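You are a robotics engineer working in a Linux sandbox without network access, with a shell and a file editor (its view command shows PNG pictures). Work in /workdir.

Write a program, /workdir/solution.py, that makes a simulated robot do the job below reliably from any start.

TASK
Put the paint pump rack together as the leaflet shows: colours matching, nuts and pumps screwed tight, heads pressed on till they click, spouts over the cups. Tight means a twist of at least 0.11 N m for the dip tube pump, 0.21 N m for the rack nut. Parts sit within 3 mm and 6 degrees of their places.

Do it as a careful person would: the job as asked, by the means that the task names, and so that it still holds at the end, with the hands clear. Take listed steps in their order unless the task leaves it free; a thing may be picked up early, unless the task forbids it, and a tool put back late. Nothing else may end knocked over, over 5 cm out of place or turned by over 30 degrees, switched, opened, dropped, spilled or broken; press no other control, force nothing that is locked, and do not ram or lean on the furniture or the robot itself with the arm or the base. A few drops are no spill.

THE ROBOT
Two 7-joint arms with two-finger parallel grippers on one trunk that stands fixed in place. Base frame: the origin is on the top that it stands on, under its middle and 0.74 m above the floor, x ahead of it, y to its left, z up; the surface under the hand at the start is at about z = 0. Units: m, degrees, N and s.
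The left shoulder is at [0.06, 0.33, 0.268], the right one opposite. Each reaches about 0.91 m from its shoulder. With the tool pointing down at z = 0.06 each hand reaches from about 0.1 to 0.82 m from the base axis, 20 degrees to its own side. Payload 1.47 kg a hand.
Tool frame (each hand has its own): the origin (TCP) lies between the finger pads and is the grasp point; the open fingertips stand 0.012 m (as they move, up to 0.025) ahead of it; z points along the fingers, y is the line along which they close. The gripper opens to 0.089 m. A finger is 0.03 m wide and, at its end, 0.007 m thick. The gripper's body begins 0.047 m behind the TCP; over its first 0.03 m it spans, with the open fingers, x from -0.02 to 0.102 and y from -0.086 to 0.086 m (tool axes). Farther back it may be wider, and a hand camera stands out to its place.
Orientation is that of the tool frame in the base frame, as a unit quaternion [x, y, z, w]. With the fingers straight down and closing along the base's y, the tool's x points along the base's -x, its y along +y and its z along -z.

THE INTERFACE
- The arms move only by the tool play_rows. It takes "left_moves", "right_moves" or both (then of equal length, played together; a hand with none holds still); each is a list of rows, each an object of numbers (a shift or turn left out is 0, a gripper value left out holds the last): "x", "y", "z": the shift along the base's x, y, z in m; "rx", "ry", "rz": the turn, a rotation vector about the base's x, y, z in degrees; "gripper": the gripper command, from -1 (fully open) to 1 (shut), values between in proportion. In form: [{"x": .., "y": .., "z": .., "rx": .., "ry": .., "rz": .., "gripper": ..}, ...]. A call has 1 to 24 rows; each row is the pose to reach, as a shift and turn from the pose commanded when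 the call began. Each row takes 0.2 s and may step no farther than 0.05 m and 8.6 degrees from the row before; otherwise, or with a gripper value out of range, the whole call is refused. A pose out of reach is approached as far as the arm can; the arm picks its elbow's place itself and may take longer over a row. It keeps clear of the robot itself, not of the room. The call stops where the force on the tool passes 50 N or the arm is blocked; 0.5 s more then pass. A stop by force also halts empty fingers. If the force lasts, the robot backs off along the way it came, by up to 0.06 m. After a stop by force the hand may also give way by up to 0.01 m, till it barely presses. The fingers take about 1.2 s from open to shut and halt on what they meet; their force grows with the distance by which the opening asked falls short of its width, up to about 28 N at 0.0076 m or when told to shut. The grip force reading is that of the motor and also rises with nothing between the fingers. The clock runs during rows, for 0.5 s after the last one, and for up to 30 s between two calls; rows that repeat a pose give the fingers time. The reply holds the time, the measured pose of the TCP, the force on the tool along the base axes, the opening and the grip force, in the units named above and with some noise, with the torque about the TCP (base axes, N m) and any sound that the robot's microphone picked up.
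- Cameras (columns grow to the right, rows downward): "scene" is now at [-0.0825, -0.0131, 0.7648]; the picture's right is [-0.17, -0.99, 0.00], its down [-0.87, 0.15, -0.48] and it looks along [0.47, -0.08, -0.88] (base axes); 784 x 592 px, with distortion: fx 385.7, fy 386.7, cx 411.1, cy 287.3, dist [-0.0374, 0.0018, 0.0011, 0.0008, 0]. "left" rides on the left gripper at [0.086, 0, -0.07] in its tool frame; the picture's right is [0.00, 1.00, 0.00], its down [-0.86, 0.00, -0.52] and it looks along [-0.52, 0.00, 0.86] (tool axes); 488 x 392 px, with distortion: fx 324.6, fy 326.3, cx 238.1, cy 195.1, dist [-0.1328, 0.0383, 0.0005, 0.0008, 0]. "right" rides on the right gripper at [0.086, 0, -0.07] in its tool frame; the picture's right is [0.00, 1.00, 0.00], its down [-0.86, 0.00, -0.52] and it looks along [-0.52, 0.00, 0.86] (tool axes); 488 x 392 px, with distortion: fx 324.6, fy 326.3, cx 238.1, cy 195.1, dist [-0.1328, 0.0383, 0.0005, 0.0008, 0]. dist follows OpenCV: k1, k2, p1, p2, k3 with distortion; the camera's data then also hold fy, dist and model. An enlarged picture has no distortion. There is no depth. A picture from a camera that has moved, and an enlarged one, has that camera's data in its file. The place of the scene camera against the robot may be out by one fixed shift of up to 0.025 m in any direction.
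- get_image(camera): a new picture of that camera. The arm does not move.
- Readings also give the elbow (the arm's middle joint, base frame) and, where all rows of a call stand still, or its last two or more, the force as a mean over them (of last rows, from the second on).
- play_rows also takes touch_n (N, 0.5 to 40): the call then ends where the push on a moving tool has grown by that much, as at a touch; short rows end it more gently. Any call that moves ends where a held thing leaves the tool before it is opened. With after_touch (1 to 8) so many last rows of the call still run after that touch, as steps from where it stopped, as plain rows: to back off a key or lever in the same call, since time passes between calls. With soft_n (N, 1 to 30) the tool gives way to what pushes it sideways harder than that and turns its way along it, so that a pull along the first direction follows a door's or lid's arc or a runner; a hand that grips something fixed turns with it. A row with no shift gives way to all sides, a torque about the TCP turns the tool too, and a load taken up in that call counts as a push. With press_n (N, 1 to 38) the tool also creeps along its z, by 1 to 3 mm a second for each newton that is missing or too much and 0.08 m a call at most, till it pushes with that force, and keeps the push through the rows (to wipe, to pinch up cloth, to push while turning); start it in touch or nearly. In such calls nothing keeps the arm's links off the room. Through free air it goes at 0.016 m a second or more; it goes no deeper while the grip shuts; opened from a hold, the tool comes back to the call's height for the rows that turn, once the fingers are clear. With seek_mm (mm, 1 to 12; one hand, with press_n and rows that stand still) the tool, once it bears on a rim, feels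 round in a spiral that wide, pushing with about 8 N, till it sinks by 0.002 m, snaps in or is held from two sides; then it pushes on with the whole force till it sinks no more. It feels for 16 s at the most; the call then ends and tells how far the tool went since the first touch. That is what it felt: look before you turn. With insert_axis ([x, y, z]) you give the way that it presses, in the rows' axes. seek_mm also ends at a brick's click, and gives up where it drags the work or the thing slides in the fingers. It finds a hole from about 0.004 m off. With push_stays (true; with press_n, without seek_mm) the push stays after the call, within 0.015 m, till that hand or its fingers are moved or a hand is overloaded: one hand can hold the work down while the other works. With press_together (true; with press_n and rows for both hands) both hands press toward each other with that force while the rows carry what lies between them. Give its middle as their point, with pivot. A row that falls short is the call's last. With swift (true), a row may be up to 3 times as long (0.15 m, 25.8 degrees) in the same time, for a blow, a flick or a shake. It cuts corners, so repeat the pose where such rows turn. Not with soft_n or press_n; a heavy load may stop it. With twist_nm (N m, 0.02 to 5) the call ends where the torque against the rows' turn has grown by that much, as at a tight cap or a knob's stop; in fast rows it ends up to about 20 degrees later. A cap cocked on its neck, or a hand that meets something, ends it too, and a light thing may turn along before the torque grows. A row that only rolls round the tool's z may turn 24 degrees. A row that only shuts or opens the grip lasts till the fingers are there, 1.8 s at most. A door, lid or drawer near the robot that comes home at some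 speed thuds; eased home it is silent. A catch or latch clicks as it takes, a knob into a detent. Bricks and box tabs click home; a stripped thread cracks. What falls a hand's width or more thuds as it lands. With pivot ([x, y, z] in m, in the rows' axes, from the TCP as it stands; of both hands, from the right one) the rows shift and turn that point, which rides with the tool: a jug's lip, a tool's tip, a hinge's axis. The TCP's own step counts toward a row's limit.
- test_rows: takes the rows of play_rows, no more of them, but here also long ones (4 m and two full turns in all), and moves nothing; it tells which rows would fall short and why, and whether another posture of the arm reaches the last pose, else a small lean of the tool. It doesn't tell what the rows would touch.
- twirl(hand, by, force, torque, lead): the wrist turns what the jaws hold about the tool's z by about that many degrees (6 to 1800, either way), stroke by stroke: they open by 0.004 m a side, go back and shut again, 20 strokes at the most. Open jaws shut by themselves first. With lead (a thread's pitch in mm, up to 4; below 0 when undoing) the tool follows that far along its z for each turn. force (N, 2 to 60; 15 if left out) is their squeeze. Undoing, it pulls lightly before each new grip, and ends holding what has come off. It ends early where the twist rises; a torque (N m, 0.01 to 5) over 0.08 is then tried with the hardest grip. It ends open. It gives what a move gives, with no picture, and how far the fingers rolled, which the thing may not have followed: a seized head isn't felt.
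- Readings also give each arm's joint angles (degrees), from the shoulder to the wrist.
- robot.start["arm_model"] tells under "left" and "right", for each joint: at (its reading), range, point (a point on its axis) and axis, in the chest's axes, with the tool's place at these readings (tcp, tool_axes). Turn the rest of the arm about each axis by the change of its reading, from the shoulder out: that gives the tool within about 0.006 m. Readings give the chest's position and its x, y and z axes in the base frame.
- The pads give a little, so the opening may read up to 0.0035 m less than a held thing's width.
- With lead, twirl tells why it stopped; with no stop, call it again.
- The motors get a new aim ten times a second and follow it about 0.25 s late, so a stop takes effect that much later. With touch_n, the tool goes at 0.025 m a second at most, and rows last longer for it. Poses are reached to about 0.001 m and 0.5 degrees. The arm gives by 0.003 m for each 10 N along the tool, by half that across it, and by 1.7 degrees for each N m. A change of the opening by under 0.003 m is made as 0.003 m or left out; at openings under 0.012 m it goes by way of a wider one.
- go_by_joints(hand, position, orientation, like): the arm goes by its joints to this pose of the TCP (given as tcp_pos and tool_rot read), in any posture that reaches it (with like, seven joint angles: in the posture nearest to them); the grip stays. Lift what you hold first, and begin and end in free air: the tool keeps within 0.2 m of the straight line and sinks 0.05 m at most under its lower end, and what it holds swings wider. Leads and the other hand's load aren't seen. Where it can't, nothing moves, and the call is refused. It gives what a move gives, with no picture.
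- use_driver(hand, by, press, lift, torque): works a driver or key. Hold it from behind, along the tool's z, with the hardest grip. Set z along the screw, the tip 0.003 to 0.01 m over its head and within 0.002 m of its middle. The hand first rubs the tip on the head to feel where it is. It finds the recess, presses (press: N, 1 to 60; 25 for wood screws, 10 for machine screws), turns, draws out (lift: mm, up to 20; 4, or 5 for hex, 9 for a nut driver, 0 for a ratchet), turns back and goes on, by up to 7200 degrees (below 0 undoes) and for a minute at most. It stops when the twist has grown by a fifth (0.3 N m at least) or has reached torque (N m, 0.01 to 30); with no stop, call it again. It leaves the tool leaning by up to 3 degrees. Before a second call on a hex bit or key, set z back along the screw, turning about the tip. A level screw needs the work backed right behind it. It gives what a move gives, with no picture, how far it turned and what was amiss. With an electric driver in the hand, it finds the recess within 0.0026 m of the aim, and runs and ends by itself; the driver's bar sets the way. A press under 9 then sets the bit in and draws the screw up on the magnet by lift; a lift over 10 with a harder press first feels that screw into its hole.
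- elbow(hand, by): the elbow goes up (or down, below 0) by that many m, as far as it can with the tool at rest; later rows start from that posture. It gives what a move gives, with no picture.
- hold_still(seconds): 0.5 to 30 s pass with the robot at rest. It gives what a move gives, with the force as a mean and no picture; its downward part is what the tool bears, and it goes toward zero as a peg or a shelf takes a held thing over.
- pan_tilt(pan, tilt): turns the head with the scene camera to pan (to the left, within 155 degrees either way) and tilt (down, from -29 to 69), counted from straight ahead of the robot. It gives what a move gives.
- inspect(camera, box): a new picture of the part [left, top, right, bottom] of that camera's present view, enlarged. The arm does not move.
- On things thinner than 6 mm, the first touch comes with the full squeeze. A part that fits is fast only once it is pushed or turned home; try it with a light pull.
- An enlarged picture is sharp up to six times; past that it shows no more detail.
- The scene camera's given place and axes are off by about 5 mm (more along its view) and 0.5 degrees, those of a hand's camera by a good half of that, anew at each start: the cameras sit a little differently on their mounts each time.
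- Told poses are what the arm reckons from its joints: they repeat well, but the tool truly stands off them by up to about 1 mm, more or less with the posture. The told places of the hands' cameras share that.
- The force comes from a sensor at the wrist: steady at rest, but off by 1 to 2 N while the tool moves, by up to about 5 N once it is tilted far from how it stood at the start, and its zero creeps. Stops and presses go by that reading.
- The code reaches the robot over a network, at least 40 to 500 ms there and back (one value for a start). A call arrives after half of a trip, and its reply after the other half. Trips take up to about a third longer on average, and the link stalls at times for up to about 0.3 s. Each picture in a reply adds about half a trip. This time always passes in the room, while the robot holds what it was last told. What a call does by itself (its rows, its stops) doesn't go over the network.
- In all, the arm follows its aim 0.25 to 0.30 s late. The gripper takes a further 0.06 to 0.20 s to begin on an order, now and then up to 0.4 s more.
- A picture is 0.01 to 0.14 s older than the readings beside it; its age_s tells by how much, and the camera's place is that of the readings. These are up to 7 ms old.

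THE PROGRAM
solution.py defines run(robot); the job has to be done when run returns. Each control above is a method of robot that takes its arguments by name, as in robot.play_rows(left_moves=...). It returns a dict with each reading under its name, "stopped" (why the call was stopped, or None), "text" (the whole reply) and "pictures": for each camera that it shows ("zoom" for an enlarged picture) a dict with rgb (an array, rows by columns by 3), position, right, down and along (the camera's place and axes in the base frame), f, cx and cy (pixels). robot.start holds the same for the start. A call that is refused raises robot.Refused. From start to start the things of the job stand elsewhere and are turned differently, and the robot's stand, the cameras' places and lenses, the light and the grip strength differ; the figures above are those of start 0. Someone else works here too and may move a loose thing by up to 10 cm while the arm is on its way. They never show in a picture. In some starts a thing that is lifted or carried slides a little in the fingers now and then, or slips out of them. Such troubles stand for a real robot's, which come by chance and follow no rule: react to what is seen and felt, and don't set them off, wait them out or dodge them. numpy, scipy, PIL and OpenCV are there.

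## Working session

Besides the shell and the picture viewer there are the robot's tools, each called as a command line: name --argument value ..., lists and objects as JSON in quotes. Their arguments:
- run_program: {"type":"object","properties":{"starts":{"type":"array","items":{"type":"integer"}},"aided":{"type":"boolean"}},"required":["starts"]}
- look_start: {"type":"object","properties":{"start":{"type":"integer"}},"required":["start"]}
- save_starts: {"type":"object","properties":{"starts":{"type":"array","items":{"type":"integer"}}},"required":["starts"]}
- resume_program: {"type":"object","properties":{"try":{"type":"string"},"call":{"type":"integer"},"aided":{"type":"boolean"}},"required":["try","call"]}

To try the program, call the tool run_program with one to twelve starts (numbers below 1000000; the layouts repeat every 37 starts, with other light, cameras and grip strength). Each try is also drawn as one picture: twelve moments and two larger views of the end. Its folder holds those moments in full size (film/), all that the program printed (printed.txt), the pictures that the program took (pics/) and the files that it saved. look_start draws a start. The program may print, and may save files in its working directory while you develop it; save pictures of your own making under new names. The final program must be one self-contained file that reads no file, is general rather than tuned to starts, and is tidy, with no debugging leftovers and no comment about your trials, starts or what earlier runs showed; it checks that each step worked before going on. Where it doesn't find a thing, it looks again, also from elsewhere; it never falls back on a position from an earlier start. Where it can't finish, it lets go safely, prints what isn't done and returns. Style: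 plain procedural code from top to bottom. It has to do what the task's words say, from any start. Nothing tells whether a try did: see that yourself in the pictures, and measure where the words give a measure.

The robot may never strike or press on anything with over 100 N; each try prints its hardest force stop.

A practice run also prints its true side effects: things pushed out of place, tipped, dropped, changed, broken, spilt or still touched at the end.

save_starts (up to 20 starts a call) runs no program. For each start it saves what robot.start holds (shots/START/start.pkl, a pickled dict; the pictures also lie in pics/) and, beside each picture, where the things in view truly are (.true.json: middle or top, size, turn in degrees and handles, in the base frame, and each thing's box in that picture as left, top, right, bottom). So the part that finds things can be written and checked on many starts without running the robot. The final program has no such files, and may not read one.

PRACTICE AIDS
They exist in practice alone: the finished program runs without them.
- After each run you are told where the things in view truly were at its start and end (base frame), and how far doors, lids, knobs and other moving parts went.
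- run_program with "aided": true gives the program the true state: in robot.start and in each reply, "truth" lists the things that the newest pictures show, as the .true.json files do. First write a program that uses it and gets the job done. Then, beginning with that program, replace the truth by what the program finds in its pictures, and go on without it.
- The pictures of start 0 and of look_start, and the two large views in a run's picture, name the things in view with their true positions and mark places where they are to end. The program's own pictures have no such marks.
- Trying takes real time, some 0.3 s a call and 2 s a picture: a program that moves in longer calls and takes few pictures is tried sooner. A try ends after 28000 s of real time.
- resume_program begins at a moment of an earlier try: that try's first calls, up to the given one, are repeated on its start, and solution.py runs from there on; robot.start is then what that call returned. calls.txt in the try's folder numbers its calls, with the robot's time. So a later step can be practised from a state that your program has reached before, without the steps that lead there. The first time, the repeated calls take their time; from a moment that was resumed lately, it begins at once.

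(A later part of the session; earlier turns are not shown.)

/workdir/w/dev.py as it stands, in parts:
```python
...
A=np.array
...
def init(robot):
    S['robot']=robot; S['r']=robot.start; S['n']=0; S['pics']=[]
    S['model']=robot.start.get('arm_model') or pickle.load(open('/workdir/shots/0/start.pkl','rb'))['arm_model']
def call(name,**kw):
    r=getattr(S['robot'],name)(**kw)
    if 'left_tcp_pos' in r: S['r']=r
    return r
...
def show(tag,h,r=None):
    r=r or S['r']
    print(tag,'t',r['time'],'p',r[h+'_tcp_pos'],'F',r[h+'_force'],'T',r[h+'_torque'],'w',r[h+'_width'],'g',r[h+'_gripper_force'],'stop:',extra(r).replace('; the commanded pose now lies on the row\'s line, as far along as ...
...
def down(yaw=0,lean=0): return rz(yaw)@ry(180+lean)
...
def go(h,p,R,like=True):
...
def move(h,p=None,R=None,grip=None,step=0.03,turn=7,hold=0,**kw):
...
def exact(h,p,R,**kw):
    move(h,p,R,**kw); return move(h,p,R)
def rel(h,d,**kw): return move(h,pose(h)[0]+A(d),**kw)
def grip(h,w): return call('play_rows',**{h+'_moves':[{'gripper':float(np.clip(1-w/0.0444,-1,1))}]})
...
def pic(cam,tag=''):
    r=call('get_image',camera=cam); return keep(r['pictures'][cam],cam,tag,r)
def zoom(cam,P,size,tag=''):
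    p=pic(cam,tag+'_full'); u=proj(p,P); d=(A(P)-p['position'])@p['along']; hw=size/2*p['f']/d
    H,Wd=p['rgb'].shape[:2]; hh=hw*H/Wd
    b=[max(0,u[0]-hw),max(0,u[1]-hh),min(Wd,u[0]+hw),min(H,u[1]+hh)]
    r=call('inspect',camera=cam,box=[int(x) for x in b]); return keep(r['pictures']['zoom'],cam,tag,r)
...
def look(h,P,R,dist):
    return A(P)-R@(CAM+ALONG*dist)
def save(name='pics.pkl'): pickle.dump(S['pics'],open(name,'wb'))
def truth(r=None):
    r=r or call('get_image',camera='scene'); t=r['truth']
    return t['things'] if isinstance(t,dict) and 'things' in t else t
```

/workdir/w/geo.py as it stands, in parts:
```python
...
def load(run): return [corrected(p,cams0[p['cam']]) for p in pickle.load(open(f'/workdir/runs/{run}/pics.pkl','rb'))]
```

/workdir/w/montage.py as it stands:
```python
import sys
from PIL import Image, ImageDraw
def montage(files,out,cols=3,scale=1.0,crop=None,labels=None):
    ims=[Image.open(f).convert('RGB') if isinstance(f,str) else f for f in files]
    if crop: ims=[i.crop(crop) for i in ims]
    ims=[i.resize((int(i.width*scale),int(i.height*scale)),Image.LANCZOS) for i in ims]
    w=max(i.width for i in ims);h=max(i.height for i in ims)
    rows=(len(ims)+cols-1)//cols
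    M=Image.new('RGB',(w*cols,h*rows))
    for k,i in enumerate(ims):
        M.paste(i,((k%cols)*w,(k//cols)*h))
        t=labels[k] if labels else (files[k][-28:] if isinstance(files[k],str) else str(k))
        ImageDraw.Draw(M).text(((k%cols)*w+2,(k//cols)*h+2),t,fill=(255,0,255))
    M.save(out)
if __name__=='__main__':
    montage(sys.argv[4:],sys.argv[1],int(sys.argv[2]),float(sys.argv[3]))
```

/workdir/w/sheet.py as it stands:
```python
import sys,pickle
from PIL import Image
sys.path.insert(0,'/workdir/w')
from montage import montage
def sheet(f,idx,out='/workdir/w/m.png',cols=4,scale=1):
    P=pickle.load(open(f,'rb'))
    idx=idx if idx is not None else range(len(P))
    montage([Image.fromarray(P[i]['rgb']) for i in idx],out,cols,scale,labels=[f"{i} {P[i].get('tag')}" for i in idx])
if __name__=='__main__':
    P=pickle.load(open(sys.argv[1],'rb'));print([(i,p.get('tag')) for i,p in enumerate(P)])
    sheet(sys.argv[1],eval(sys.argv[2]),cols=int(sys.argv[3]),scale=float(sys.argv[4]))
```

View /workdir/w/m.png

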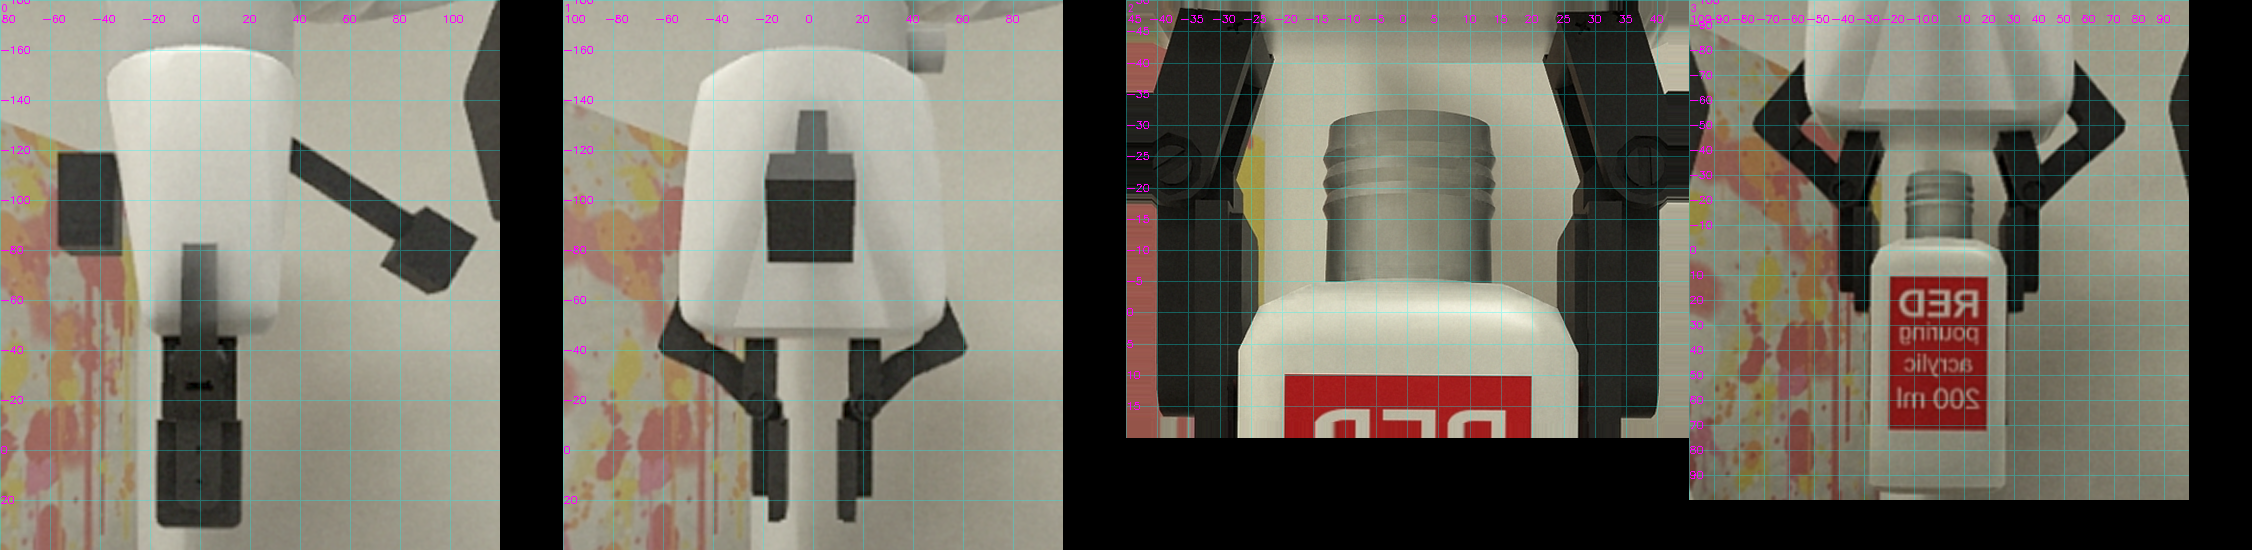

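```bash
cd /workdir; sed -n 64,72p runs/006_start0/calls.txt; cat > solution.py <<'E'
import sys; sys.path.insert(0,'/workdir/w')
from dev import *
def tr(n): print([ (t['name'],t['centre'],t['yaw'],t['tilt']) for t in truth() if n in t['name']])
def run(robot):
    init(robot)
    L,H='left','right'
    V=down(60,-59)
    c=A([0.36,0.05,0.3])
    R=down(91);x,y=0.28,0.021
    go(L,[x,y,0.15],R); grip(L,0.056); exact(L,[x,y,0.05],R);move(L,[x,y,0.01],R,touch_n=3); show('table',L)
    rel(L,[0,0,0.003]);grip(L,0.035); show('grip',L); move(L,[x,y,0.2],R); show('up',L); pic(L,'plate held')
    R=down(90)
    exact(L,[0.414,-0.05,0.18],R); pic(L,'plate above');zoom('scene',[0.414,-0.05,0.13],0.42,'plate')
    move(L,[0.414,-0.05,0.11],R,touch_n=5); show('plate',L);zoom('scene',[0.414,-0.05,0.13],0.42,'plate')
    grip(L,0.06); move(L,[0.414,-0.05,0.27],R)
    tr('plate')
    go(L,[0.3,0.35,0.3],down(0))
    V1=down(0,-45);go(H,look(H,[0.414,-0.17,0.11],V1,0.22),V1);zoom(H,[0.414,-0.17,0.12],0.13,'plate side')
    for h,(x,y),py,a in((H,(0.506,-0.159),-0.2,0),(H,(0.131,0.244),0.1,-20)):
        R=down(a)
        go(h,[x,y,0.27],R); grip(h,0.045); 
        pic(h,'nut'); exact(h,[x,y,0.06],R);pic(h,'nut');move(h,[x,y,0.01],R,touch_n=3); show('table',h)
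        rel(h,[0,0,0.006]);grip(h,0.02); show('grip',h); move(h,[x,y,0.27],R); show('up',h); pic(h,'nut held')
        if py<0:
            V=down(-70,-59);go(h,[0.36,-0.05,0.3],down(-70));go(L,look(L,[0.36,-0.05,0.28],V,0.2),V);zoom(L,[0.36,-0.05,0.28],0.06,'nut')
            go(h,[0.36,-0.05,0.28],down(110,-59));zoom(L,[0.36,-0.05,0.28],0.07,'nut')
            go(L,[0.3,0.45,0.3],down(0))
        R=down(0)
        go(h,[0.414,py,0.25],R);exact(h,[0.414,py,0.17],R);pic(h,'nut above')
        move(h,[0.414,py,0.12],R,touch_n=3);show('stud',h)
        r=call('play_rows',**{h+'_moves':[{},{},{}]},press_n=6,seek_mm=3);show('seek',h);tr('nut')
        for i in range(3):
            r=call('twirl',hand=h,by=1800,lead=1.25,torque=0.3);show('twirl',h);tr('nut')
            if 'rise' in r['text'] or 'rose' in r['text']: break
        rel(h,[0,0,0.12])
        break
    save()
E
```

```text
64 129.0 s play_rows
65 130.8 s play_rows
66 131.1 s get_image
67 135.8 s go_by_joints
68 137.2 s play_rows
69 138.7 s play_rows
70 139.7 s play_rows
71 141.8 s play_rows
72 142.9 s play_rows
```

resume_program --try "runs/006_start0" --call 66 --aided true

```text
start 0: the program ran to its end; ended at 390 s after 57 calls; force stops 0; side effects: none; picture: runs/007_start0/film.png
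truly, at the start (base frame, m): pump rack base middle [0.39, -0.05, 0.066], turned -90.0 degrees; square bottle middle [0.382, 0.174, 0.061], turned -170.0 degrees; drip cup middle [0.138, 0.184, 0.02], turned 9.0 degrees; square bottle middle [0.151, -0.047, 0.061], turned -59.0 degrees; drip cup middle [0.504, 0.182, 0.02], turned 179.0 degrees; square bottle middle [0.291, 0.241, 0.061], turned 158.0 degrees; drip cup middle [0.513, 0.262, 0.02], turned -99.0 degrees; neck plate middle [0.28, 0.021, 0.004], turned -89.0 degrees; dip tube pump middle [0.424, -0.52, 0.019], turned -20.0 degrees; pump head middle [0.586, -0.402, 0.014], turned 90.0 degrees; dip tube pump middle [0.517, -0.302, 0.019], turned -168.0 degrees; pump head middle [0.193, -0.264, 0.014], turned 53.0 degrees; dip tube pump middle [0.312, -0.299, 0.015], turned -53.0 degrees; pump head middle [0.17, -0.362, 0.014], turned -21.0 degrees; rack nut middle [0.131, 0.244, 0.01], turned 92.0 degrees; rack nut middle [0.506, -0.159, 0.01], turned 161.0 degrees
truly, at the end (base frame, m): pump rack base middle [0.389, -0.051, 0.066], turned -91.0 degrees; square bottle middle [0.414, 0.034, 0.078], turned 180.0 degrees; drip cup middle [0.138, 0.184, 0.02], turned 9.0 degrees; square bottle middle [0.412, -0.051, 0.078], turned -91.0 degrees; drip cup middle [0.504, 0.182, 0.02], turned 179.0 degrees; square bottle middle [0.412, -0.136, 0.078], turned 179.0 degrees; drip cup middle [0.513, 0.262, 0.02], turned -99.0 degrees; neck plate middle [0.413, -0.051, 0.118], turned -91.0 degrees; dip tube pump middle [0.424, -0.52, 0.019], turned -20.0 degrees; pump head middle [0.586, -0.402, 0.014], turned 90.0 degrees; dip tube pump middle [0.517, -0.302, 0.019], turned -168.0 degrees; pump head middle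 [0.193, -0.264, 0.014], turned 53.0 degrees; dip tube pump middle [0.312, -0.299, 0.015], turned -53.0 degrees; pump head middle [0.17, -0.362, 0.014], turned -21.0 degrees; rack nut middle [0.131, 0.244, 0.01], turned 92.0 degrees; rack nut middle [0.506, -0.159, 0.01], turned 161.0 degrees
.   6. 144.   4.  85. 170.] None 
go right [ 0.311 -0.17   0.174] 168.4 [0.3107, -0.1698, 0.1731] [45.4, -56.4, 2.6, 180.5, -56.2, 36.0, -91.6] [ 43. -58.   6. 176. -51.  35. -95.] None 
go right [ 0.506 -0.159  0.27 ] 171.7 [0.5067, -0.1589, 0.2705] [23.3, 0.2, -2.3, 109.8, -0.2, 70.0, -159.0] [  21.    0.   -0.  110.    0.   70. -159.] None 
table t 178.7 p [0.507, -0.1602, 0.0573] F [0.7, -1.1, 3.3] T [0.13, 0.38, 0.1] w 0.0452 g 0.1 stop: stopped in row 1 (right hand): the force on the tool changed by as much as was asked
grip t 181.1 p [0.5056, -0.1612, 0.0627] F [0.0, -0.4, 0.1] T [0.06, 0.0, 0.02] w 0.02 g 0.1 stop: 
up t 183.3 p [0.5053, -0.1586, 0.2692] F [-0.1, -0.4, -0.5] T [0.07, -0.02, 0.0] w 0.02 g 0.0 stop: 
go right [ 0.36 -0.05  0.3 ] 186.6 [0.3594, -0.05, 0.3002] [40.1, -13.5, 2.7, 119.2, 0.6, 74.2, -67.6] [ 43. -13.   0. 119.   0.  74. -67.] None 
go left [0.327 0.04  0.317] 189.2 [0.3269, 0.0398, 0.3169] [65.3, -51.5, -20.9, 165.8, 35.4, 10.8, 121.9] [ 67. -52. -23. 166.  32.  10. 124.] None 
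go right [ 0.36 -0.05  0.28] 193.5 [0.3599, -0.0503, 0.28] [17.0, -13.0, -2.4, 136.5, 60.6, 77.1, 58.3] [ 17. -13.  -3. 136.  60.  77.  59.] None 
go left [0.3  0.45 0.3 ] 197.2 [0.3001, 0.4505, 0.3005] [-28.2, -42.2, 1.1, 140.5, 0.6, 81.6, 152.7] [-27. -42.   0. 141.   0.  82. 153.] None 
go right [ 0.414 -0.2    0.25 ] 202.5 [0.4138, -0.1995, 0.2503] [23.3, -18.7, -2.6, 132.2, -1.1, 66.4, -158.7] [  20.  -19.   -0.  132.    0.   66. -160.] None 
stud t 207.7 p [0.4142, -0.1999, 0.1471] F [-0.6, -0.3, 1.1] T [0.0, 0.01, 0.0] w 0.02 g 0.1 stop: stopped in row 2 (right hand): the force on the tool changed by as much as was asked
seek t 225.0 p [0.4117, -0.2002, 0.1472] F [0.4, -1.8, 5.7] T [-0.04, 0.03, 0.07] w 0.0204 g 1.5 stop: the right tool went since the first touch: [-0.0027, -0.0003, 0.0]
[('rack nut', [0.131, 0.244, 0.01], 92.0, 0)]
twirl t 289.9 p [0.4126, -0.2013, 0.1475] F [-0.1, -0.1, 0.1] T [0.03, -0.03, -0.01] w 0.014 g 0.0 stop: fingers rolled: 1210.0 | strokes: 7
[('rack nut', [0.131, 0.244, 0.01], 92.0, 0)]
twirl t 350.8 p [0.4108, -0.2014, 0.1473] F [0.0, -0.2, 0.4] T [0.03, -0.01, 0.0] w 0.014 g 0.1 stop: fingers rolled: 910.0 | strokes: 6
[('rack nut', [0.131, 0.244, 0.01], 92.0, 0)]
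twirl t 387.6 p [0.4105, -0.2011, 0.1472] F [0.1, -0.4, 0.5] T [0.07, 0.0, 0.0] w 0.014 g 0.1 stop: fingers rolled: 233.0 | strokes: 4 | stopped: it turns too hard, or the strokes slip, at about 0.17 N m
[('rack nut', [0.131, 0.244, 0.01], 92.0, 0)]
```

```bash
cd /workdir; grep -E '^(table|grip|up|plate|\[)' runs/007_start0/printed.txt | head -5| cut -c1-150; sed -n 80,90p runs/007_start0/calls.txt; python3 w/sheet.py runs/007_start0/pics.pkl "[0,1,3,5,7,8]" 3 0.8
```

```text
table t 142.0 p [0.2802, 0.0215, 0.0221] F [-0.4, 0.3, 1.2] T [0.01, -0.04, 0.0] w 0.056 g 0.0 stop: stopped in row 2 (left hand): the force on the to
grip t 144.4 p [0.28, 0.0214, 0.0248] F [-0.5, 1.0, 1.6] T [0.09, 0.06, -0.01] w 0.0468 g 28.0 stop: 
up t 146.5 p [0.2797, 0.0211, 0.2007] F [0.0, 0.2, -2.9] T [-0.03, -0.01, -0.01] w 0.0468 g 28.1 stop: 
plate t 153.2 p [0.4134, -0.0497, 0.1627] F [0.0, 0.2, -2.9] T [-0.04, -0.02, -0.01] w 0.0468 g 27.5 stop: stopped in row 2 (left hand): the force on 
[('neck plate', [0.414, -0.05, 0.118], -90.0, 0)]
80 151.2 s inspect
81 153.2 s play_rows
82 153.5 s get_image
83 153.9 s inspect
84 155.4 s play_rows
85 157.0 s play_rows
86 157.3 s get_image
87 162.7 s go_by_joints
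88 168.4 s go_by_joints
89 168.7 s get_image
90 169.1 s inspect
[(0, 'plate held'), (1, 'plate above'), (2, 'plate_full'), (3, 'plate'), (4, 'plate_full'), (5, 'plate'), (6, 'plate side_full'), (7, 'plate side'), (8, 'nut'), (9, 'nut'), (10, 'nut held'), (11, 'nut_full'), (12, 'nut'), (13, 'nut_full'), (14, 'nut'), (15, 'nut above')]
```

View /workdir/w/m.png

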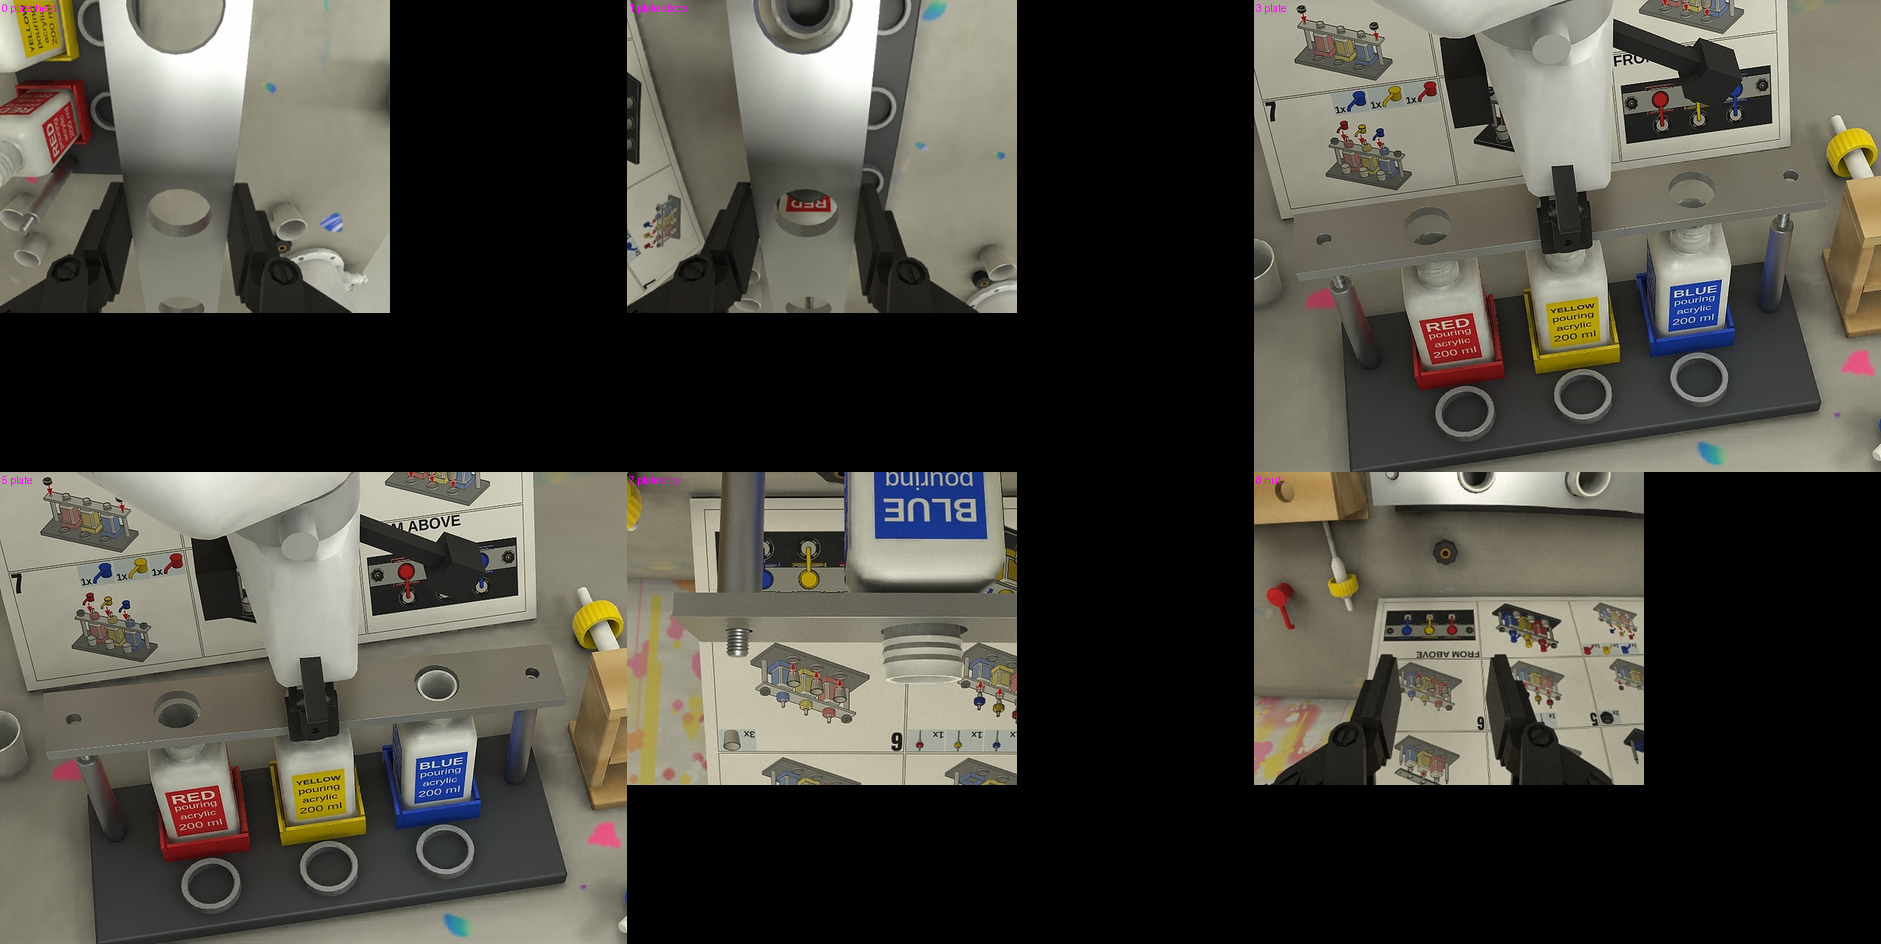

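```bash
cd /workdir; cat > solution.py <<'E'
import sys; sys.path.insert(0,'/workdir/w')
from dev import *
def tr(n,c='scene'): print([ (t['name'],t['centre'],t['yaw'],t['tilt']) for t in truth(call('get_image',camera=c)) if n in t['name']])
def run(robot):
    init(robot)
    L,H='left','right'
    for h,(x,y),py,a in((H,(0.506,-0.159),-0.2,-90),(H,(0.131,0.244),0.1,-20)):
        R=down(a)
        if py>0: go(L,[0.2,0.6,0.35],down(0)); R=down(90)
        go(h,[x,y,0.27],R); grip(h,0.043); 
        exact(h,[x,y,0.08],R);pic(h,'nut');move(h,[x,y,0.01],R,touch_n=3); show('table',h)
        rel(h,[0,0,0.005]);grip(h,0.02); show('grip',h); move(h,[x,y,0.27],R); show('up',h); pic(h,'nut held')
        if py<0:
            V=down(-70,-59);go(h,[0.36,-0.05,0.3],down(110));go(L,look(L,[0.36,-0.05,0.28],V,0.2),V);zoom(L,[0.36,-0.05,0.28],0.06,'nut')
            go(h,[0.36,-0.05,0.28],down(110,-59));zoom(L,[0.36,-0.03,0.27],0.07,'nut')
            go(L,[0.3,0.45,0.3],down(0))
        R=down(0)
        go(h,[0.414,py,0.25],R);exact(h,[0.414,py,0.17],R);pic(h,'nut above')
        move(h,[0.414,py,0.12],R,touch_n=3);show('stud',h)
        if py>0: r=call('play_rows',**{h+'_moves':[{},{},{}]},press_n=6,seek_mm=3);show('seek',h)
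        tr('nut',h)
        for i in range(3):
            r=call('twirl',hand=h,by=1800,lead=1.25,torque=0.3);show('twirl',h);tr('nut',h)
            if 'stopped' in r['text']: break
        rel(h,[0,0,0.12]);tr('base')
    # pump
    h=H;x,y,yaw=0.312,-0.299,-53
    a=A([np.cos(np.radians(127)),np.sin(np.radians(127)),0]);a=A([-np.cos(np.radians(-53)),-np.sin(np.radians(-53)),0])
    print(a)
    go(h,[0.25,-0.28,0.25],down(0));pic(h,'pump');tr('dip',h)
    save()
E
```

```text
(no output)
```

resume_program --try "runs/007_start0" --call 87 --aided true

```text
start 0: the program ran to its end; ended at 319 s after 53 calls; force stops 0; side effects: none; picture: runs/008_start0/film.png
truly, at the start (base frame, m): pump rack base middle [0.39, -0.05, 0.066], turned -90.0 degrees; square bottle middle [0.382, 0.174, 0.061], turned -170.0 degrees; drip cup middle [0.138, 0.184, 0.02], turned 9.0 degrees; square bottle middle [0.151, -0.047, 0.061], turned -59.0 degrees; drip cup middle [0.504, 0.182, 0.02], turned 179.0 degrees; square bottle middle [0.291, 0.241, 0.061], turned 158.0 degrees; drip cup middle [0.513, 0.262, 0.02], turned -99.0 degrees; neck plate middle [0.28, 0.021, 0.004], turned -89.0 degrees; dip tube pump middle [0.424, -0.52, 0.019], turned -20.0 degrees; pump head middle [0.586, -0.402, 0.014], turned 90.0 degrees; dip tube pump middle [0.517, -0.302, 0.019], turned -168.0 degrees; pump head middle [0.193, -0.264, 0.014], turned 53.0 degrees; dip tube pump middle [0.312, -0.299, 0.015], turned -53.0 degrees; pump head middle [0.17, -0.362, 0.014], turned -21.0 degrees; rack nut middle [0.131, 0.244, 0.01], turned 92.0 degrees; rack nut middle [0.506, -0.159, 0.01], turned 161.0 degrees
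truly, at the end (base frame, m): pump rack base middle [0.39, -0.05, 0.066], turned -90.0 degrees; square bottle middle [0.414, 0.035, 0.078], turned -180.0 degrees; drip cup middle [0.138, 0.184, 0.02], turned 9.0 degrees; square bottle middle [0.413, -0.05, 0.078], turned -90.0 degrees; drip cup middle [0.504, 0.182, 0.02], turned 179.0 degrees; square bottle middle [0.413, -0.136, 0.078], turned 180.0 degrees; drip cup middle [0.513, 0.262, 0.02], turned -99.0 degrees; neck plate middle [0.413, -0.051, 0.118], turned -90.0 degrees; dip tube pump middle [0.424, -0.52, 0.019], turned -20.0 degrees; pump head middle [0.586, -0.402, 0.014], turned 90.0 degrees; dip tube pump middle [0.517, -0.302, 0.019], turned -168.0 degrees; pump head middle [0.193, -0.264, 0.014], turned 53.0 degrees; dip tube pump middle [0.312, -0.299, 0.015], turned -53.0 degrees; pump head middle [0.17, -0.362, 0.014], turned -21.0 degrees; rack nut middle [0.131, 0.244, 0.01], turned 92.0 degrees; rack nut middle [0.506, -0.159, 0.01], turned 161.0 degrees
(right hand): the force on the tool changed by as much as was asked
[('rack nut', [0.131, 0.244, 0.01], 92.0, 0)]
twirl t 235.1 p [0.4137, -0.2002, 0.1475] F [0.1, -0.1, -0.1] T [0.03, 0.01, 0.01] w 0.0144 g 0.0 stop: fingers rolled: 322.0 | strokes: 4 | stopped: it turns too hard, or the strokes slip, at about 0.13 N m
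[('rack nut', [0.131, 0.244, 0.01], 92.0, 0), ('rack nut', [0.506, -0.159, 0.01], 161.0, 0)]
[('pump rack base', [0.39, -0.05, 0.066], -90.0, 0)]
go left [0.2  0.6  0.35] 240.1 [0.2009, 0.5992, 0.3499] [-62.0, -33.7, -0.3, 127.3, 0.0, 86.4, 117.6] [-63. -34.  -0. 127.  -0.  86. 117.] None 
go refused right [0.131 0.244 0.27 ] it found no way there; nothing moved
table t 248.6 p [0.1692, 0.1853, 0.104] F [-0.1, -0.1, -0.1] T [0.04, -0.02, 0.01] w 0.0433 g 0.0 stop: right hand out of reach, approached as far as the arm can: row 1 (row 1: the arm would meet the other arm; short by 0.028 m and 3.0 degrees)
grip t 251.0 p [0.1694, 0.185, 0.1089] F [-0.3, -0.1, 0.2] T [0.04, -0.06, 0.0] w 0.0204 g 0.1 stop: 
up t 252.0 p [0.1694, 0.185, 0.1089] F [-0.3, -0.1, 0.1] T [0.04, -0.06, 0.0] w 0.0204 g 0.0 stop: right hand out of reach, approached as far as the arm can: row 1 (row 1: the arm would meet the other arm; short by 0.029 m and 2.0 degrees)
go right [0.414 0.1   0.25 ] 259.3 [0.4145, 0.0996, 0.2502] [46.3, 16.2, 4.9, 92.9, -1.5, 71.0, -128.4] [  51.   16.   -0.   93.   -0.   71. -129.] None 
stud t 264.1 p [0.4141, 0.0995, 0.1473] F [-0.6, -0.8, 1.2] T [0.05, -0.05, 0.01] w 0.02 g 0.1 stop: stopped in row 2 (right hand): the force on the tool changed by as much as was asked
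seek t 281.6 p [0.4111, 0.1059, 0.1472] F [-0.3, 0.2, 6.3] T [-0.06, -0.02, -0.01] w 0.0204 g 0.2 stop: the right tool went since the first touch: [-0.0031, 0.006, -0.0001]
[('rack nut', [0.131, 0.244, 0.01], 92.0, 0)]
twirl t 310.2 p [0.4131, 0.0999, 0.1475] F [-0.1, -0.1, -0.1] T [0.02, -0.03, 0.01] w 0.0144 g 0.0 stop: fingers rolled: 322.0 | strokes: 4 | stopped: it turns too hard, or the strokes slip, at about 0.15 N m
[('rack nut', [0.131, 0.244, 0.01], 92.0, 0)]
[('pump rack base', [0.39, -0.05, 0.066], -90.0, 0)]
[-0.60181502  0.79863551  0.        ]
go right [ 0.25 -0.28  0.25] 317.7 [0.2497, -0.2803, 0.2503] [16.9, -60.3, -1.4, 156.7, -1.3, 83.7, -163.7] [  15.  -60.   -0.  157.   -0.   83. -165.] None 
[('dip tube pump', [0.424, -0.52, 0.019], -20.0, 90), ('dip tube pump', [0.517, -0.302, 0.019], -168.0, 90), ('dip tube pump', [0.312, -0.299, 0.015], -53.0, 80)]
```

```bash
cd /workdir; grep -v '^go [lr][ei][fg]' runs/008_start0/printed.txt | cut -c1-230; python3 w/sheet.py runs/008_start0/pics.pkl "[0,1,3,5,6,7,9,10]" 4 1
```

```text
table t 174.8 p [0.5067, -0.1586, 0.0738] F [0.8, -0.7, 0.4] T [0.12, 0.08, 0.01] w 0.0433 g 0.1 stop: stopped in row 1 (right hand): the force on the tool changed by as much as was asked
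grip t 177.3 p [0.5062, -0.1587, 0.0782] F [0.1, -0.4, -0.2] T [0.06, 0.01, 0.01] w 0.02 g 0.0 stop: 
up t 179.4 p [0.5058, -0.1593, 0.2706] F [0.1, -0.3, -0.2] T [0.05, 0.01, 0.0] w 0.02 g 0.0 stop: 
stud t 204.4 p [0.4133, -0.2004, 0.1471] F [-0.6, -0.4, 1.1] T [0.0, 0.01, 0.0] w 0.02 g 0.7 stop: stopped in row 2 (right hand): the force on the tool changed by as much as was asked
[('rack nut', [0.131, 0.244, 0.01], 92.0, 0)]
twirl t 235.1 p [0.4137, -0.2002, 0.1475] F [0.1, -0.1, -0.1] T [0.03, 0.01, 0.01] w 0.0144 g 0.0 stop: fingers rolled: 322.0 | strokes: 4 | stopped: it turns too hard, or the strokes slip, at about 0.13 N m
[('rack nut', [0.131, 0.244, 0.01], 92.0, 0), ('rack nut', [0.506, -0.159, 0.01], 161.0, 0)]
[('pump rack base', [0.39, -0.05, 0.066], -90.0, 0)]
table t 248.6 p [0.1692, 0.1853, 0.104] F [-0.1, -0.1, -0.1] T [0.04, -0.02, 0.01] w 0.0433 g 0.0 stop: right hand out of reach, approached as far as the arm can: row 1 (row 1: the arm would meet the other arm; short by 0.028 m an
grip t 251.0 p [0.1694, 0.185, 0.1089] F [-0.3, -0.1, 0.2] T [0.04, -0.06, 0.0] w 0.0204 g 0.1 stop: 
up t 252.0 p [0.1694, 0.185, 0.1089] F [-0.3, -0.1, 0.1] T [0.04, -0.06, 0.0] w 0.0204 g 0.0 stop: right hand out of reach, approached as far as the arm can: row 1 (row 1: the arm would meet the other arm; short by 0.029 m and 2.0
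stud t 264.1 p [0.4141, 0.0995, 0.1473] F [-0.6, -0.8, 1.2] T [0.05, -0.05, 0.01] w 0.02 g 0.1 stop: stopped in row 2 (right hand): the force on the tool changed by as much as was asked
seek t 281.6 p [0.4111, 0.1059, 0.1472] F [-0.3, 0.2, 6.3] T [-0.06, -0.02, -0.01] w 0.0204 g 0.2 stop: the right tool went since the first touch: [-0.0031, 0.006, -0.0001]
[('rack nut', [0.131, 0.244, 0.01], 92.0, 0)]
twirl t 310.2 p [0.4131, 0.0999, 0.1475] F [-0.1, -0.1, -0.1] T [0.02, -0.03, 0.01] w 0.0144 g 0.0 stop: fingers rolled: 322.0 | strokes: 4 | stopped: it turns too hard, or the strokes slip, at about 0.15 N m
[('rack nut', [0.131, 0.244, 0.01], 92.0, 0)]
[('pump rack base', [0.39, -0.05, 0.066], -90.0, 0)]
[-0.60181502  0.79863551  0.        ]
[('dip tube pump', [0.424, -0.52, 0.019], -20.0, 90), ('dip tube pump', [0.517, -0.302, 0.019], -168.0, 90), ('dip tube pump', [0.312, -0.299, 0.015], -53.0, 80)]
[(0, 'nut'), (1, 'nut held'), (2, 'nut_full'), (3, 'nut'), (4, 'nut_full'), (5, 'nut'), (6, 'nut above'), (7, 'nut'), (8, 'nut held'), (9, 'nut above'), (10, 'pump')]
```

View /workdir/w/m.png

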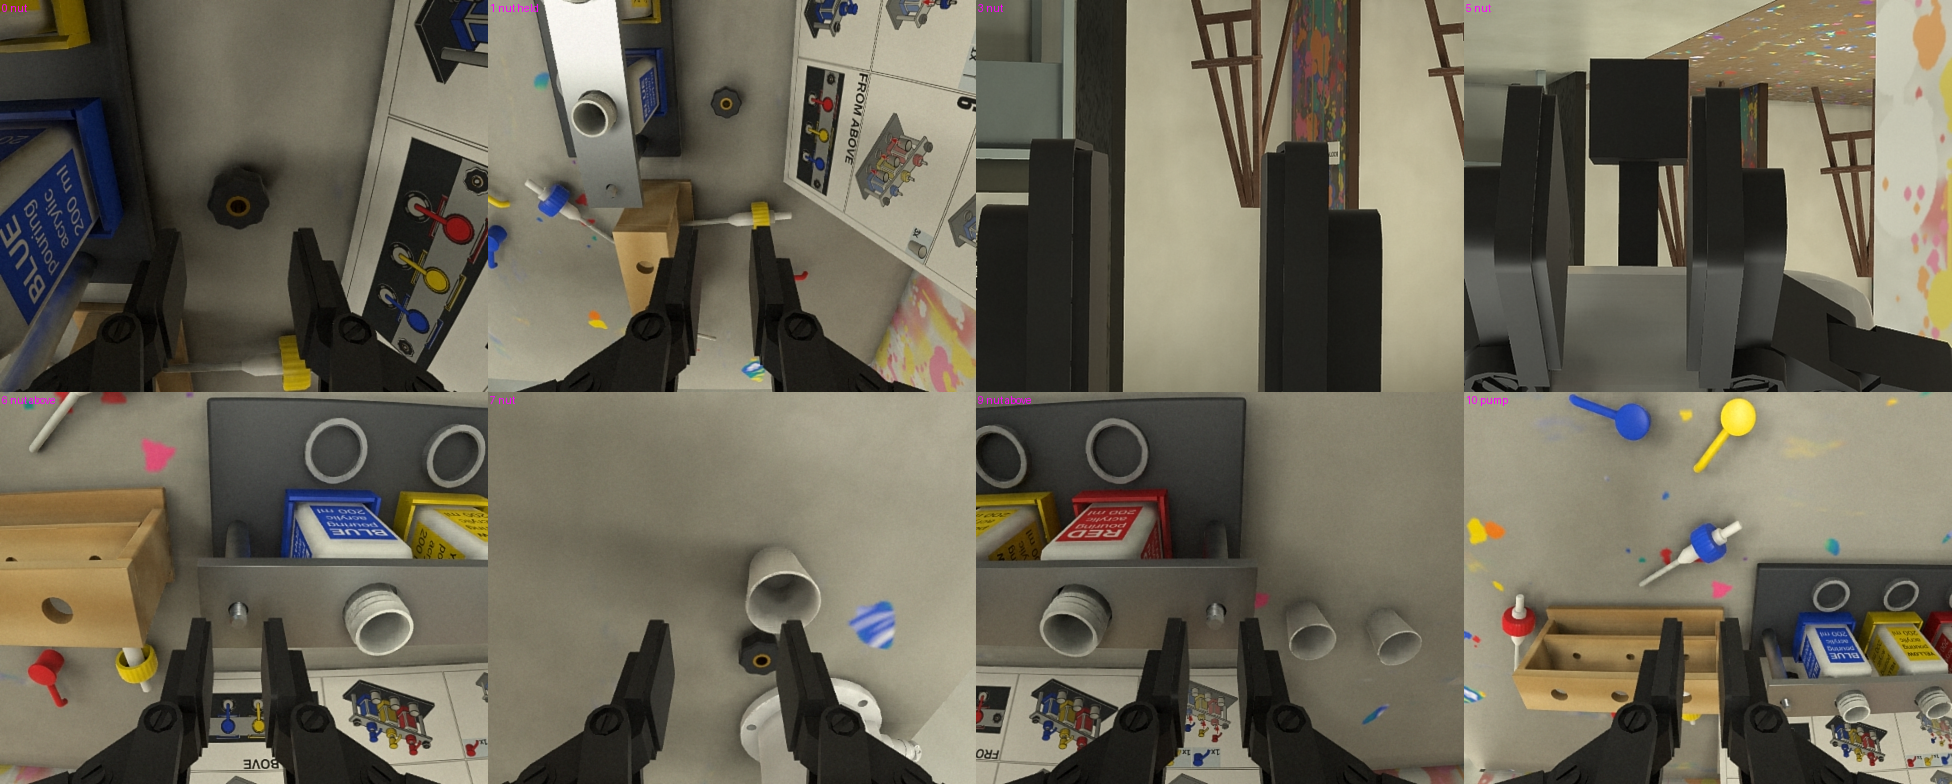

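```bash
cd /workdir; python3 w/montage.py w/m.png 2 1 shots/{25,12}/pics/000_scene.png; python3 - <<'E'
import pickle
for s in (22,25,15,12,21,7):
    d=pickle.load(open(f'shots/{s}/start.pkl','rb'))
    print(s,d['left_tcp_pos'],d['right_tcp_pos'],d['left_joint angles'],d['right_joint angles'],d['left_elbow'],d['head pan, tilt'])
E
```

```text
22 [0.4613, -0.0328, 0.3204] [0.1865, -0.71, 0.3547] [31.4, 12.8, 12.5, 86.2, -2.8, 81.3, -136.0] [-68.2, -14.9, -2.9, 111.6, -0.7, 83.4, 109.0] [0.152, 0.2599, 0.5418] [-23.5, 59.8]
25 [0.4544, -0.0893, 0.2914] [0.3748, -0.5198, 0.3428] [35.5, 20.2, 14.2, 81.0, -5.0, 79.2, -130.1] [-58.5, -23.5, 21.8, 119.3, 8.6, 82.8, 140.5] [0.1741, 0.2331, 0.5249] [-24.5, 61.9]
15 [0.4627, -0.0061, 0.3037] [0.4043, -0.3689, 0.2982] [28.0, 9.2, 13.1, 93.6, -2.1, 77.5, -138.7] [-55.8, -34.9, 38.0, 129.3, 21.0, 80.2, 153.1] [0.14, 0.274, 0.549] [-13.3, 60.9]
12 [0.4092, 0.4931, 0.2928] [0.4629, 0.0027, 0.3074] [-30.1, -18.1, 4.3, 124.6, 1.4, 73.5, 153.7] [30.5, 8.7, 9.9, 93.4, -1.5, 78.0, -139.3] [0.0259, 0.306, 0.563] [23.4, 62.1]
21 [0.0691, 0.7305, 0.2783] [0.4565, 0.0751, 0.254] [-87.2, -14.8, -1.4, 124.1, -0.4, 70.8, 91.5] [42.3, 18.2, 4.0, 89.4, -1.3, 72.5, -133.5] [0.0579, 0.306, 0.5648] [22.8, 59.5]
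7 [0.3566, 0.5396, 0.3035] [0.4556, 0.0825, 0.2919] [-49.8, -23.1, 12.1, 126.6, 4.9, 76.1, 140.2] [41.4, 18.9, 6.0, 82.2, -2.0, 79.0, -132.5] [0.0248, 0.271, 0.5578] [18.5, 61.8]
```

View /workdir/w/m.png

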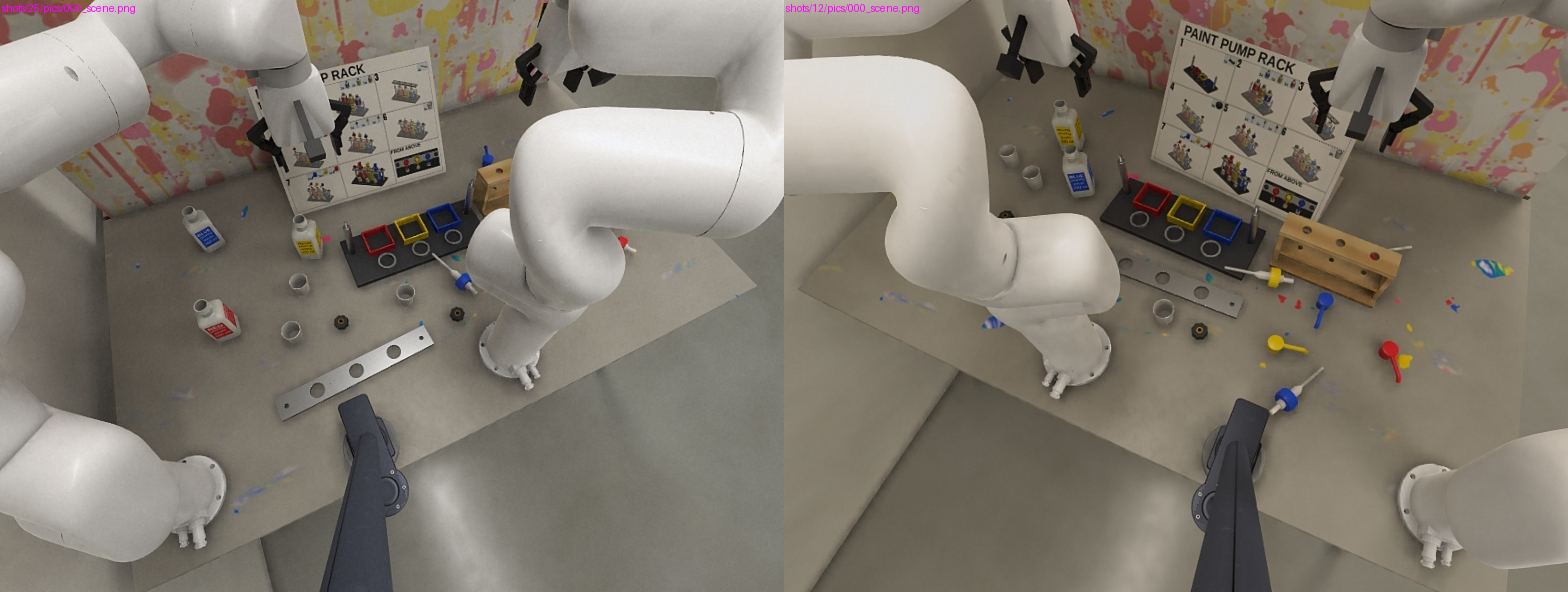

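```bash
cd /workdir/w; cat >> geo.py <<'E'
def back(p,uv,z=0):
    uv=np.atleast_2d(A(uv,float))
    K=A([[p['f'],0,p['cx']],[0,p.get('fy',p['f']),p['cy']],[0,0,1]])
    n=cv2.undistortPoints(uv[:,None],K,A(p.get('dist',np.zeros(5)),float))[:,0]
    d=n[:,:1]*p['right']+n[:,1:]*p['down']+p['along']
    return p['position']+d*((z-p['position'][2])/d[:,2:])
def shot(s): return pickle.load(open(f'/workdir/shots/{s}/start.pkl','rb'))
def things(s):
    out=[]
    for c in('scene','left','right'):
        for t in json.load(open(f'/workdir/shots/{s}/pics/000_{c}.true.json'))['things']:
            if not any(o['name']==t['name'] and o['centre']==t['centre'] for o in out): out.append(t)
    return out
E
python3 - <<'E'
from geo import *
p=shot(25)['pictures']['scene'];print(back(p,[[262,545],[273,588]],-0.74),back(p,[[103,220],[133,585],[756,286],[560,385],[280,190]]))
p=shot(12)['pictures']['scene'];print(back(p,[[960-784,372],[815-784,588]],-0.74),back(p,[[1528-784,198],[1508-784,588],[800-784,289],[1000-784,85]]))
print(back(p,[[1152-784,157],[1316-784,219]]),back(p,[[1181-784,21],[1365-784,67]],0.265))
print([t for t in things(12) if t['name'] in('leaflet','drying stand')])
for s in range(37):
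    T=things(s);b=[t for t in T if 'base' in t['name']][0]['centre']
    print(s,b[:2],[(t['name'][:4],np.round(A(t['centre'][:2])-b[:2],3).tolist(),t['yaw']) for t in T if t['name'] in('leaflet','drying stand')],end='; ')
E
```

```text
[[-0.04413598  0.50195751 -0.74      ]
 [-0.1750533   0.50058547 -0.74      ]] [[ 8.02616723e-01  4.53217800e-01  0.00000000e+00]
 [-3.61462691e-02  4.56034578e-01  1.11022302e-16]
 [-5.49559982e-02 -9.51142704e-01  0.00000000e+00]
 [-4.85035436e-02 -3.84364154e-01  0.00000000e+00]
 [ 6.99882211e-01 -3.15403100e-03  1.11022302e-16]]
[[-0.02576345  1.00427455 -0.74      ]
 [-0.76378241  1.00159489 -0.74      ]] [[ 8.15816681e-01 -4.38647962e-01  0.00000000e+00]
 [-4.16558466e-03 -4.53712018e-01  1.11022302e-16]
 [-5.25532408e-02  9.59620117e-01  0.00000000e+00]
 [ 6.55476546e-01  9.50682626e-01  0.00000000e+00]]
[[0.57305247 0.4321633  0.        ]
 [0.54967763 0.01015595 0.        ]] [[0.71079386 0.40783887 0.265     ]
 [0.71355181 0.02718314 0.265     ]]
[{'name': 'drying stand', 'centre': [0.413, -0.05, 0.054], 'size': [0.22, 0.08, 0.107], 'yaw': -93.0, 'tilt': 0, 'foot_top_z': [0.0, 0.107], 'box': [485, 212, 619, 309]}]
0 [0.39, -0.05] []; 1 [0.436, -0.07] []; 2 [0.433, 0.176] [('leaf', [0.205, -0.03], -90.0), ('dryi', [-0.012, -0.386], -90.0)]; 3 [0.376, 0.071] [('leaf', [0.206, 0.002], -97.0)]; 4 [0.412, 0.189] []; 5 [0.39, 0.05] []; 6 [0.395, 0.14] []; 7 [0.388, 0.247] [('dryi', [0.042, -0.302], -89.0)]; 8 [0.383, -0.048] []; 9 [0.429, -0.037] [('dryi', [-0.03, -0.358], -84.0)]; 10 [0.388, 0.093] [('dryi', [0.036, -0.308], -90.0)]; 11 [0.354, -0.088] [('dryi', [0.033, -0.315], -90.0)]; 12 [0.397, 0.266] [('dryi', [0.016, -0.316], -93.0)]; 13 [0.424, 0.039] []; 14 [0.362, 0.113] [('dryi', [0.119, -0.363], -108.0), ('leaf', [0.245, 0.042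], -86.0)]; 15 [0.414, -0.113] [('dryi', [0.05, -0.322], -84.0)]; 16 [0.41, 0.05] []; 17 [0.394, 0.045] []; 18 [0.411, -0.054] [('leaf', [0.199, 0.094], -90.0)]; 19 [0.362, 0.12] [('dryi', [0.01, -0.362], -92.0)]; 20 [0.411, -0.064] [('dryi', [0.024, -0.343], -103.0)]; 21 [0.396, 0.256] []; 22 [0.397, -0.243] []; 23 [0.426, 0.058] []; 24 [0.418, -0.009] [('dryi', [0.033, -0.307], -95.0)]; 25 [0.386, -0.264] []; 26 [0.393, 0.046] []; 27 [0.422, 0.141] [('leaf', [0.228, -0.061], -93.0), ('dryi', [-0.02, -0.312], -96.0)]; 28 [0.376, 0.115] []; 29 [0.348, 0.051] []; 30 [0.409, -0.007] []; 31 [0.405, 0.047] []; 32 [0.42, -0.002] []; 33 [0.397, 0.053] []; 34 [0.393, 0.152] []; 35 [0.39, 0.15] []; 36 [0.401, 0.075] []; 
```

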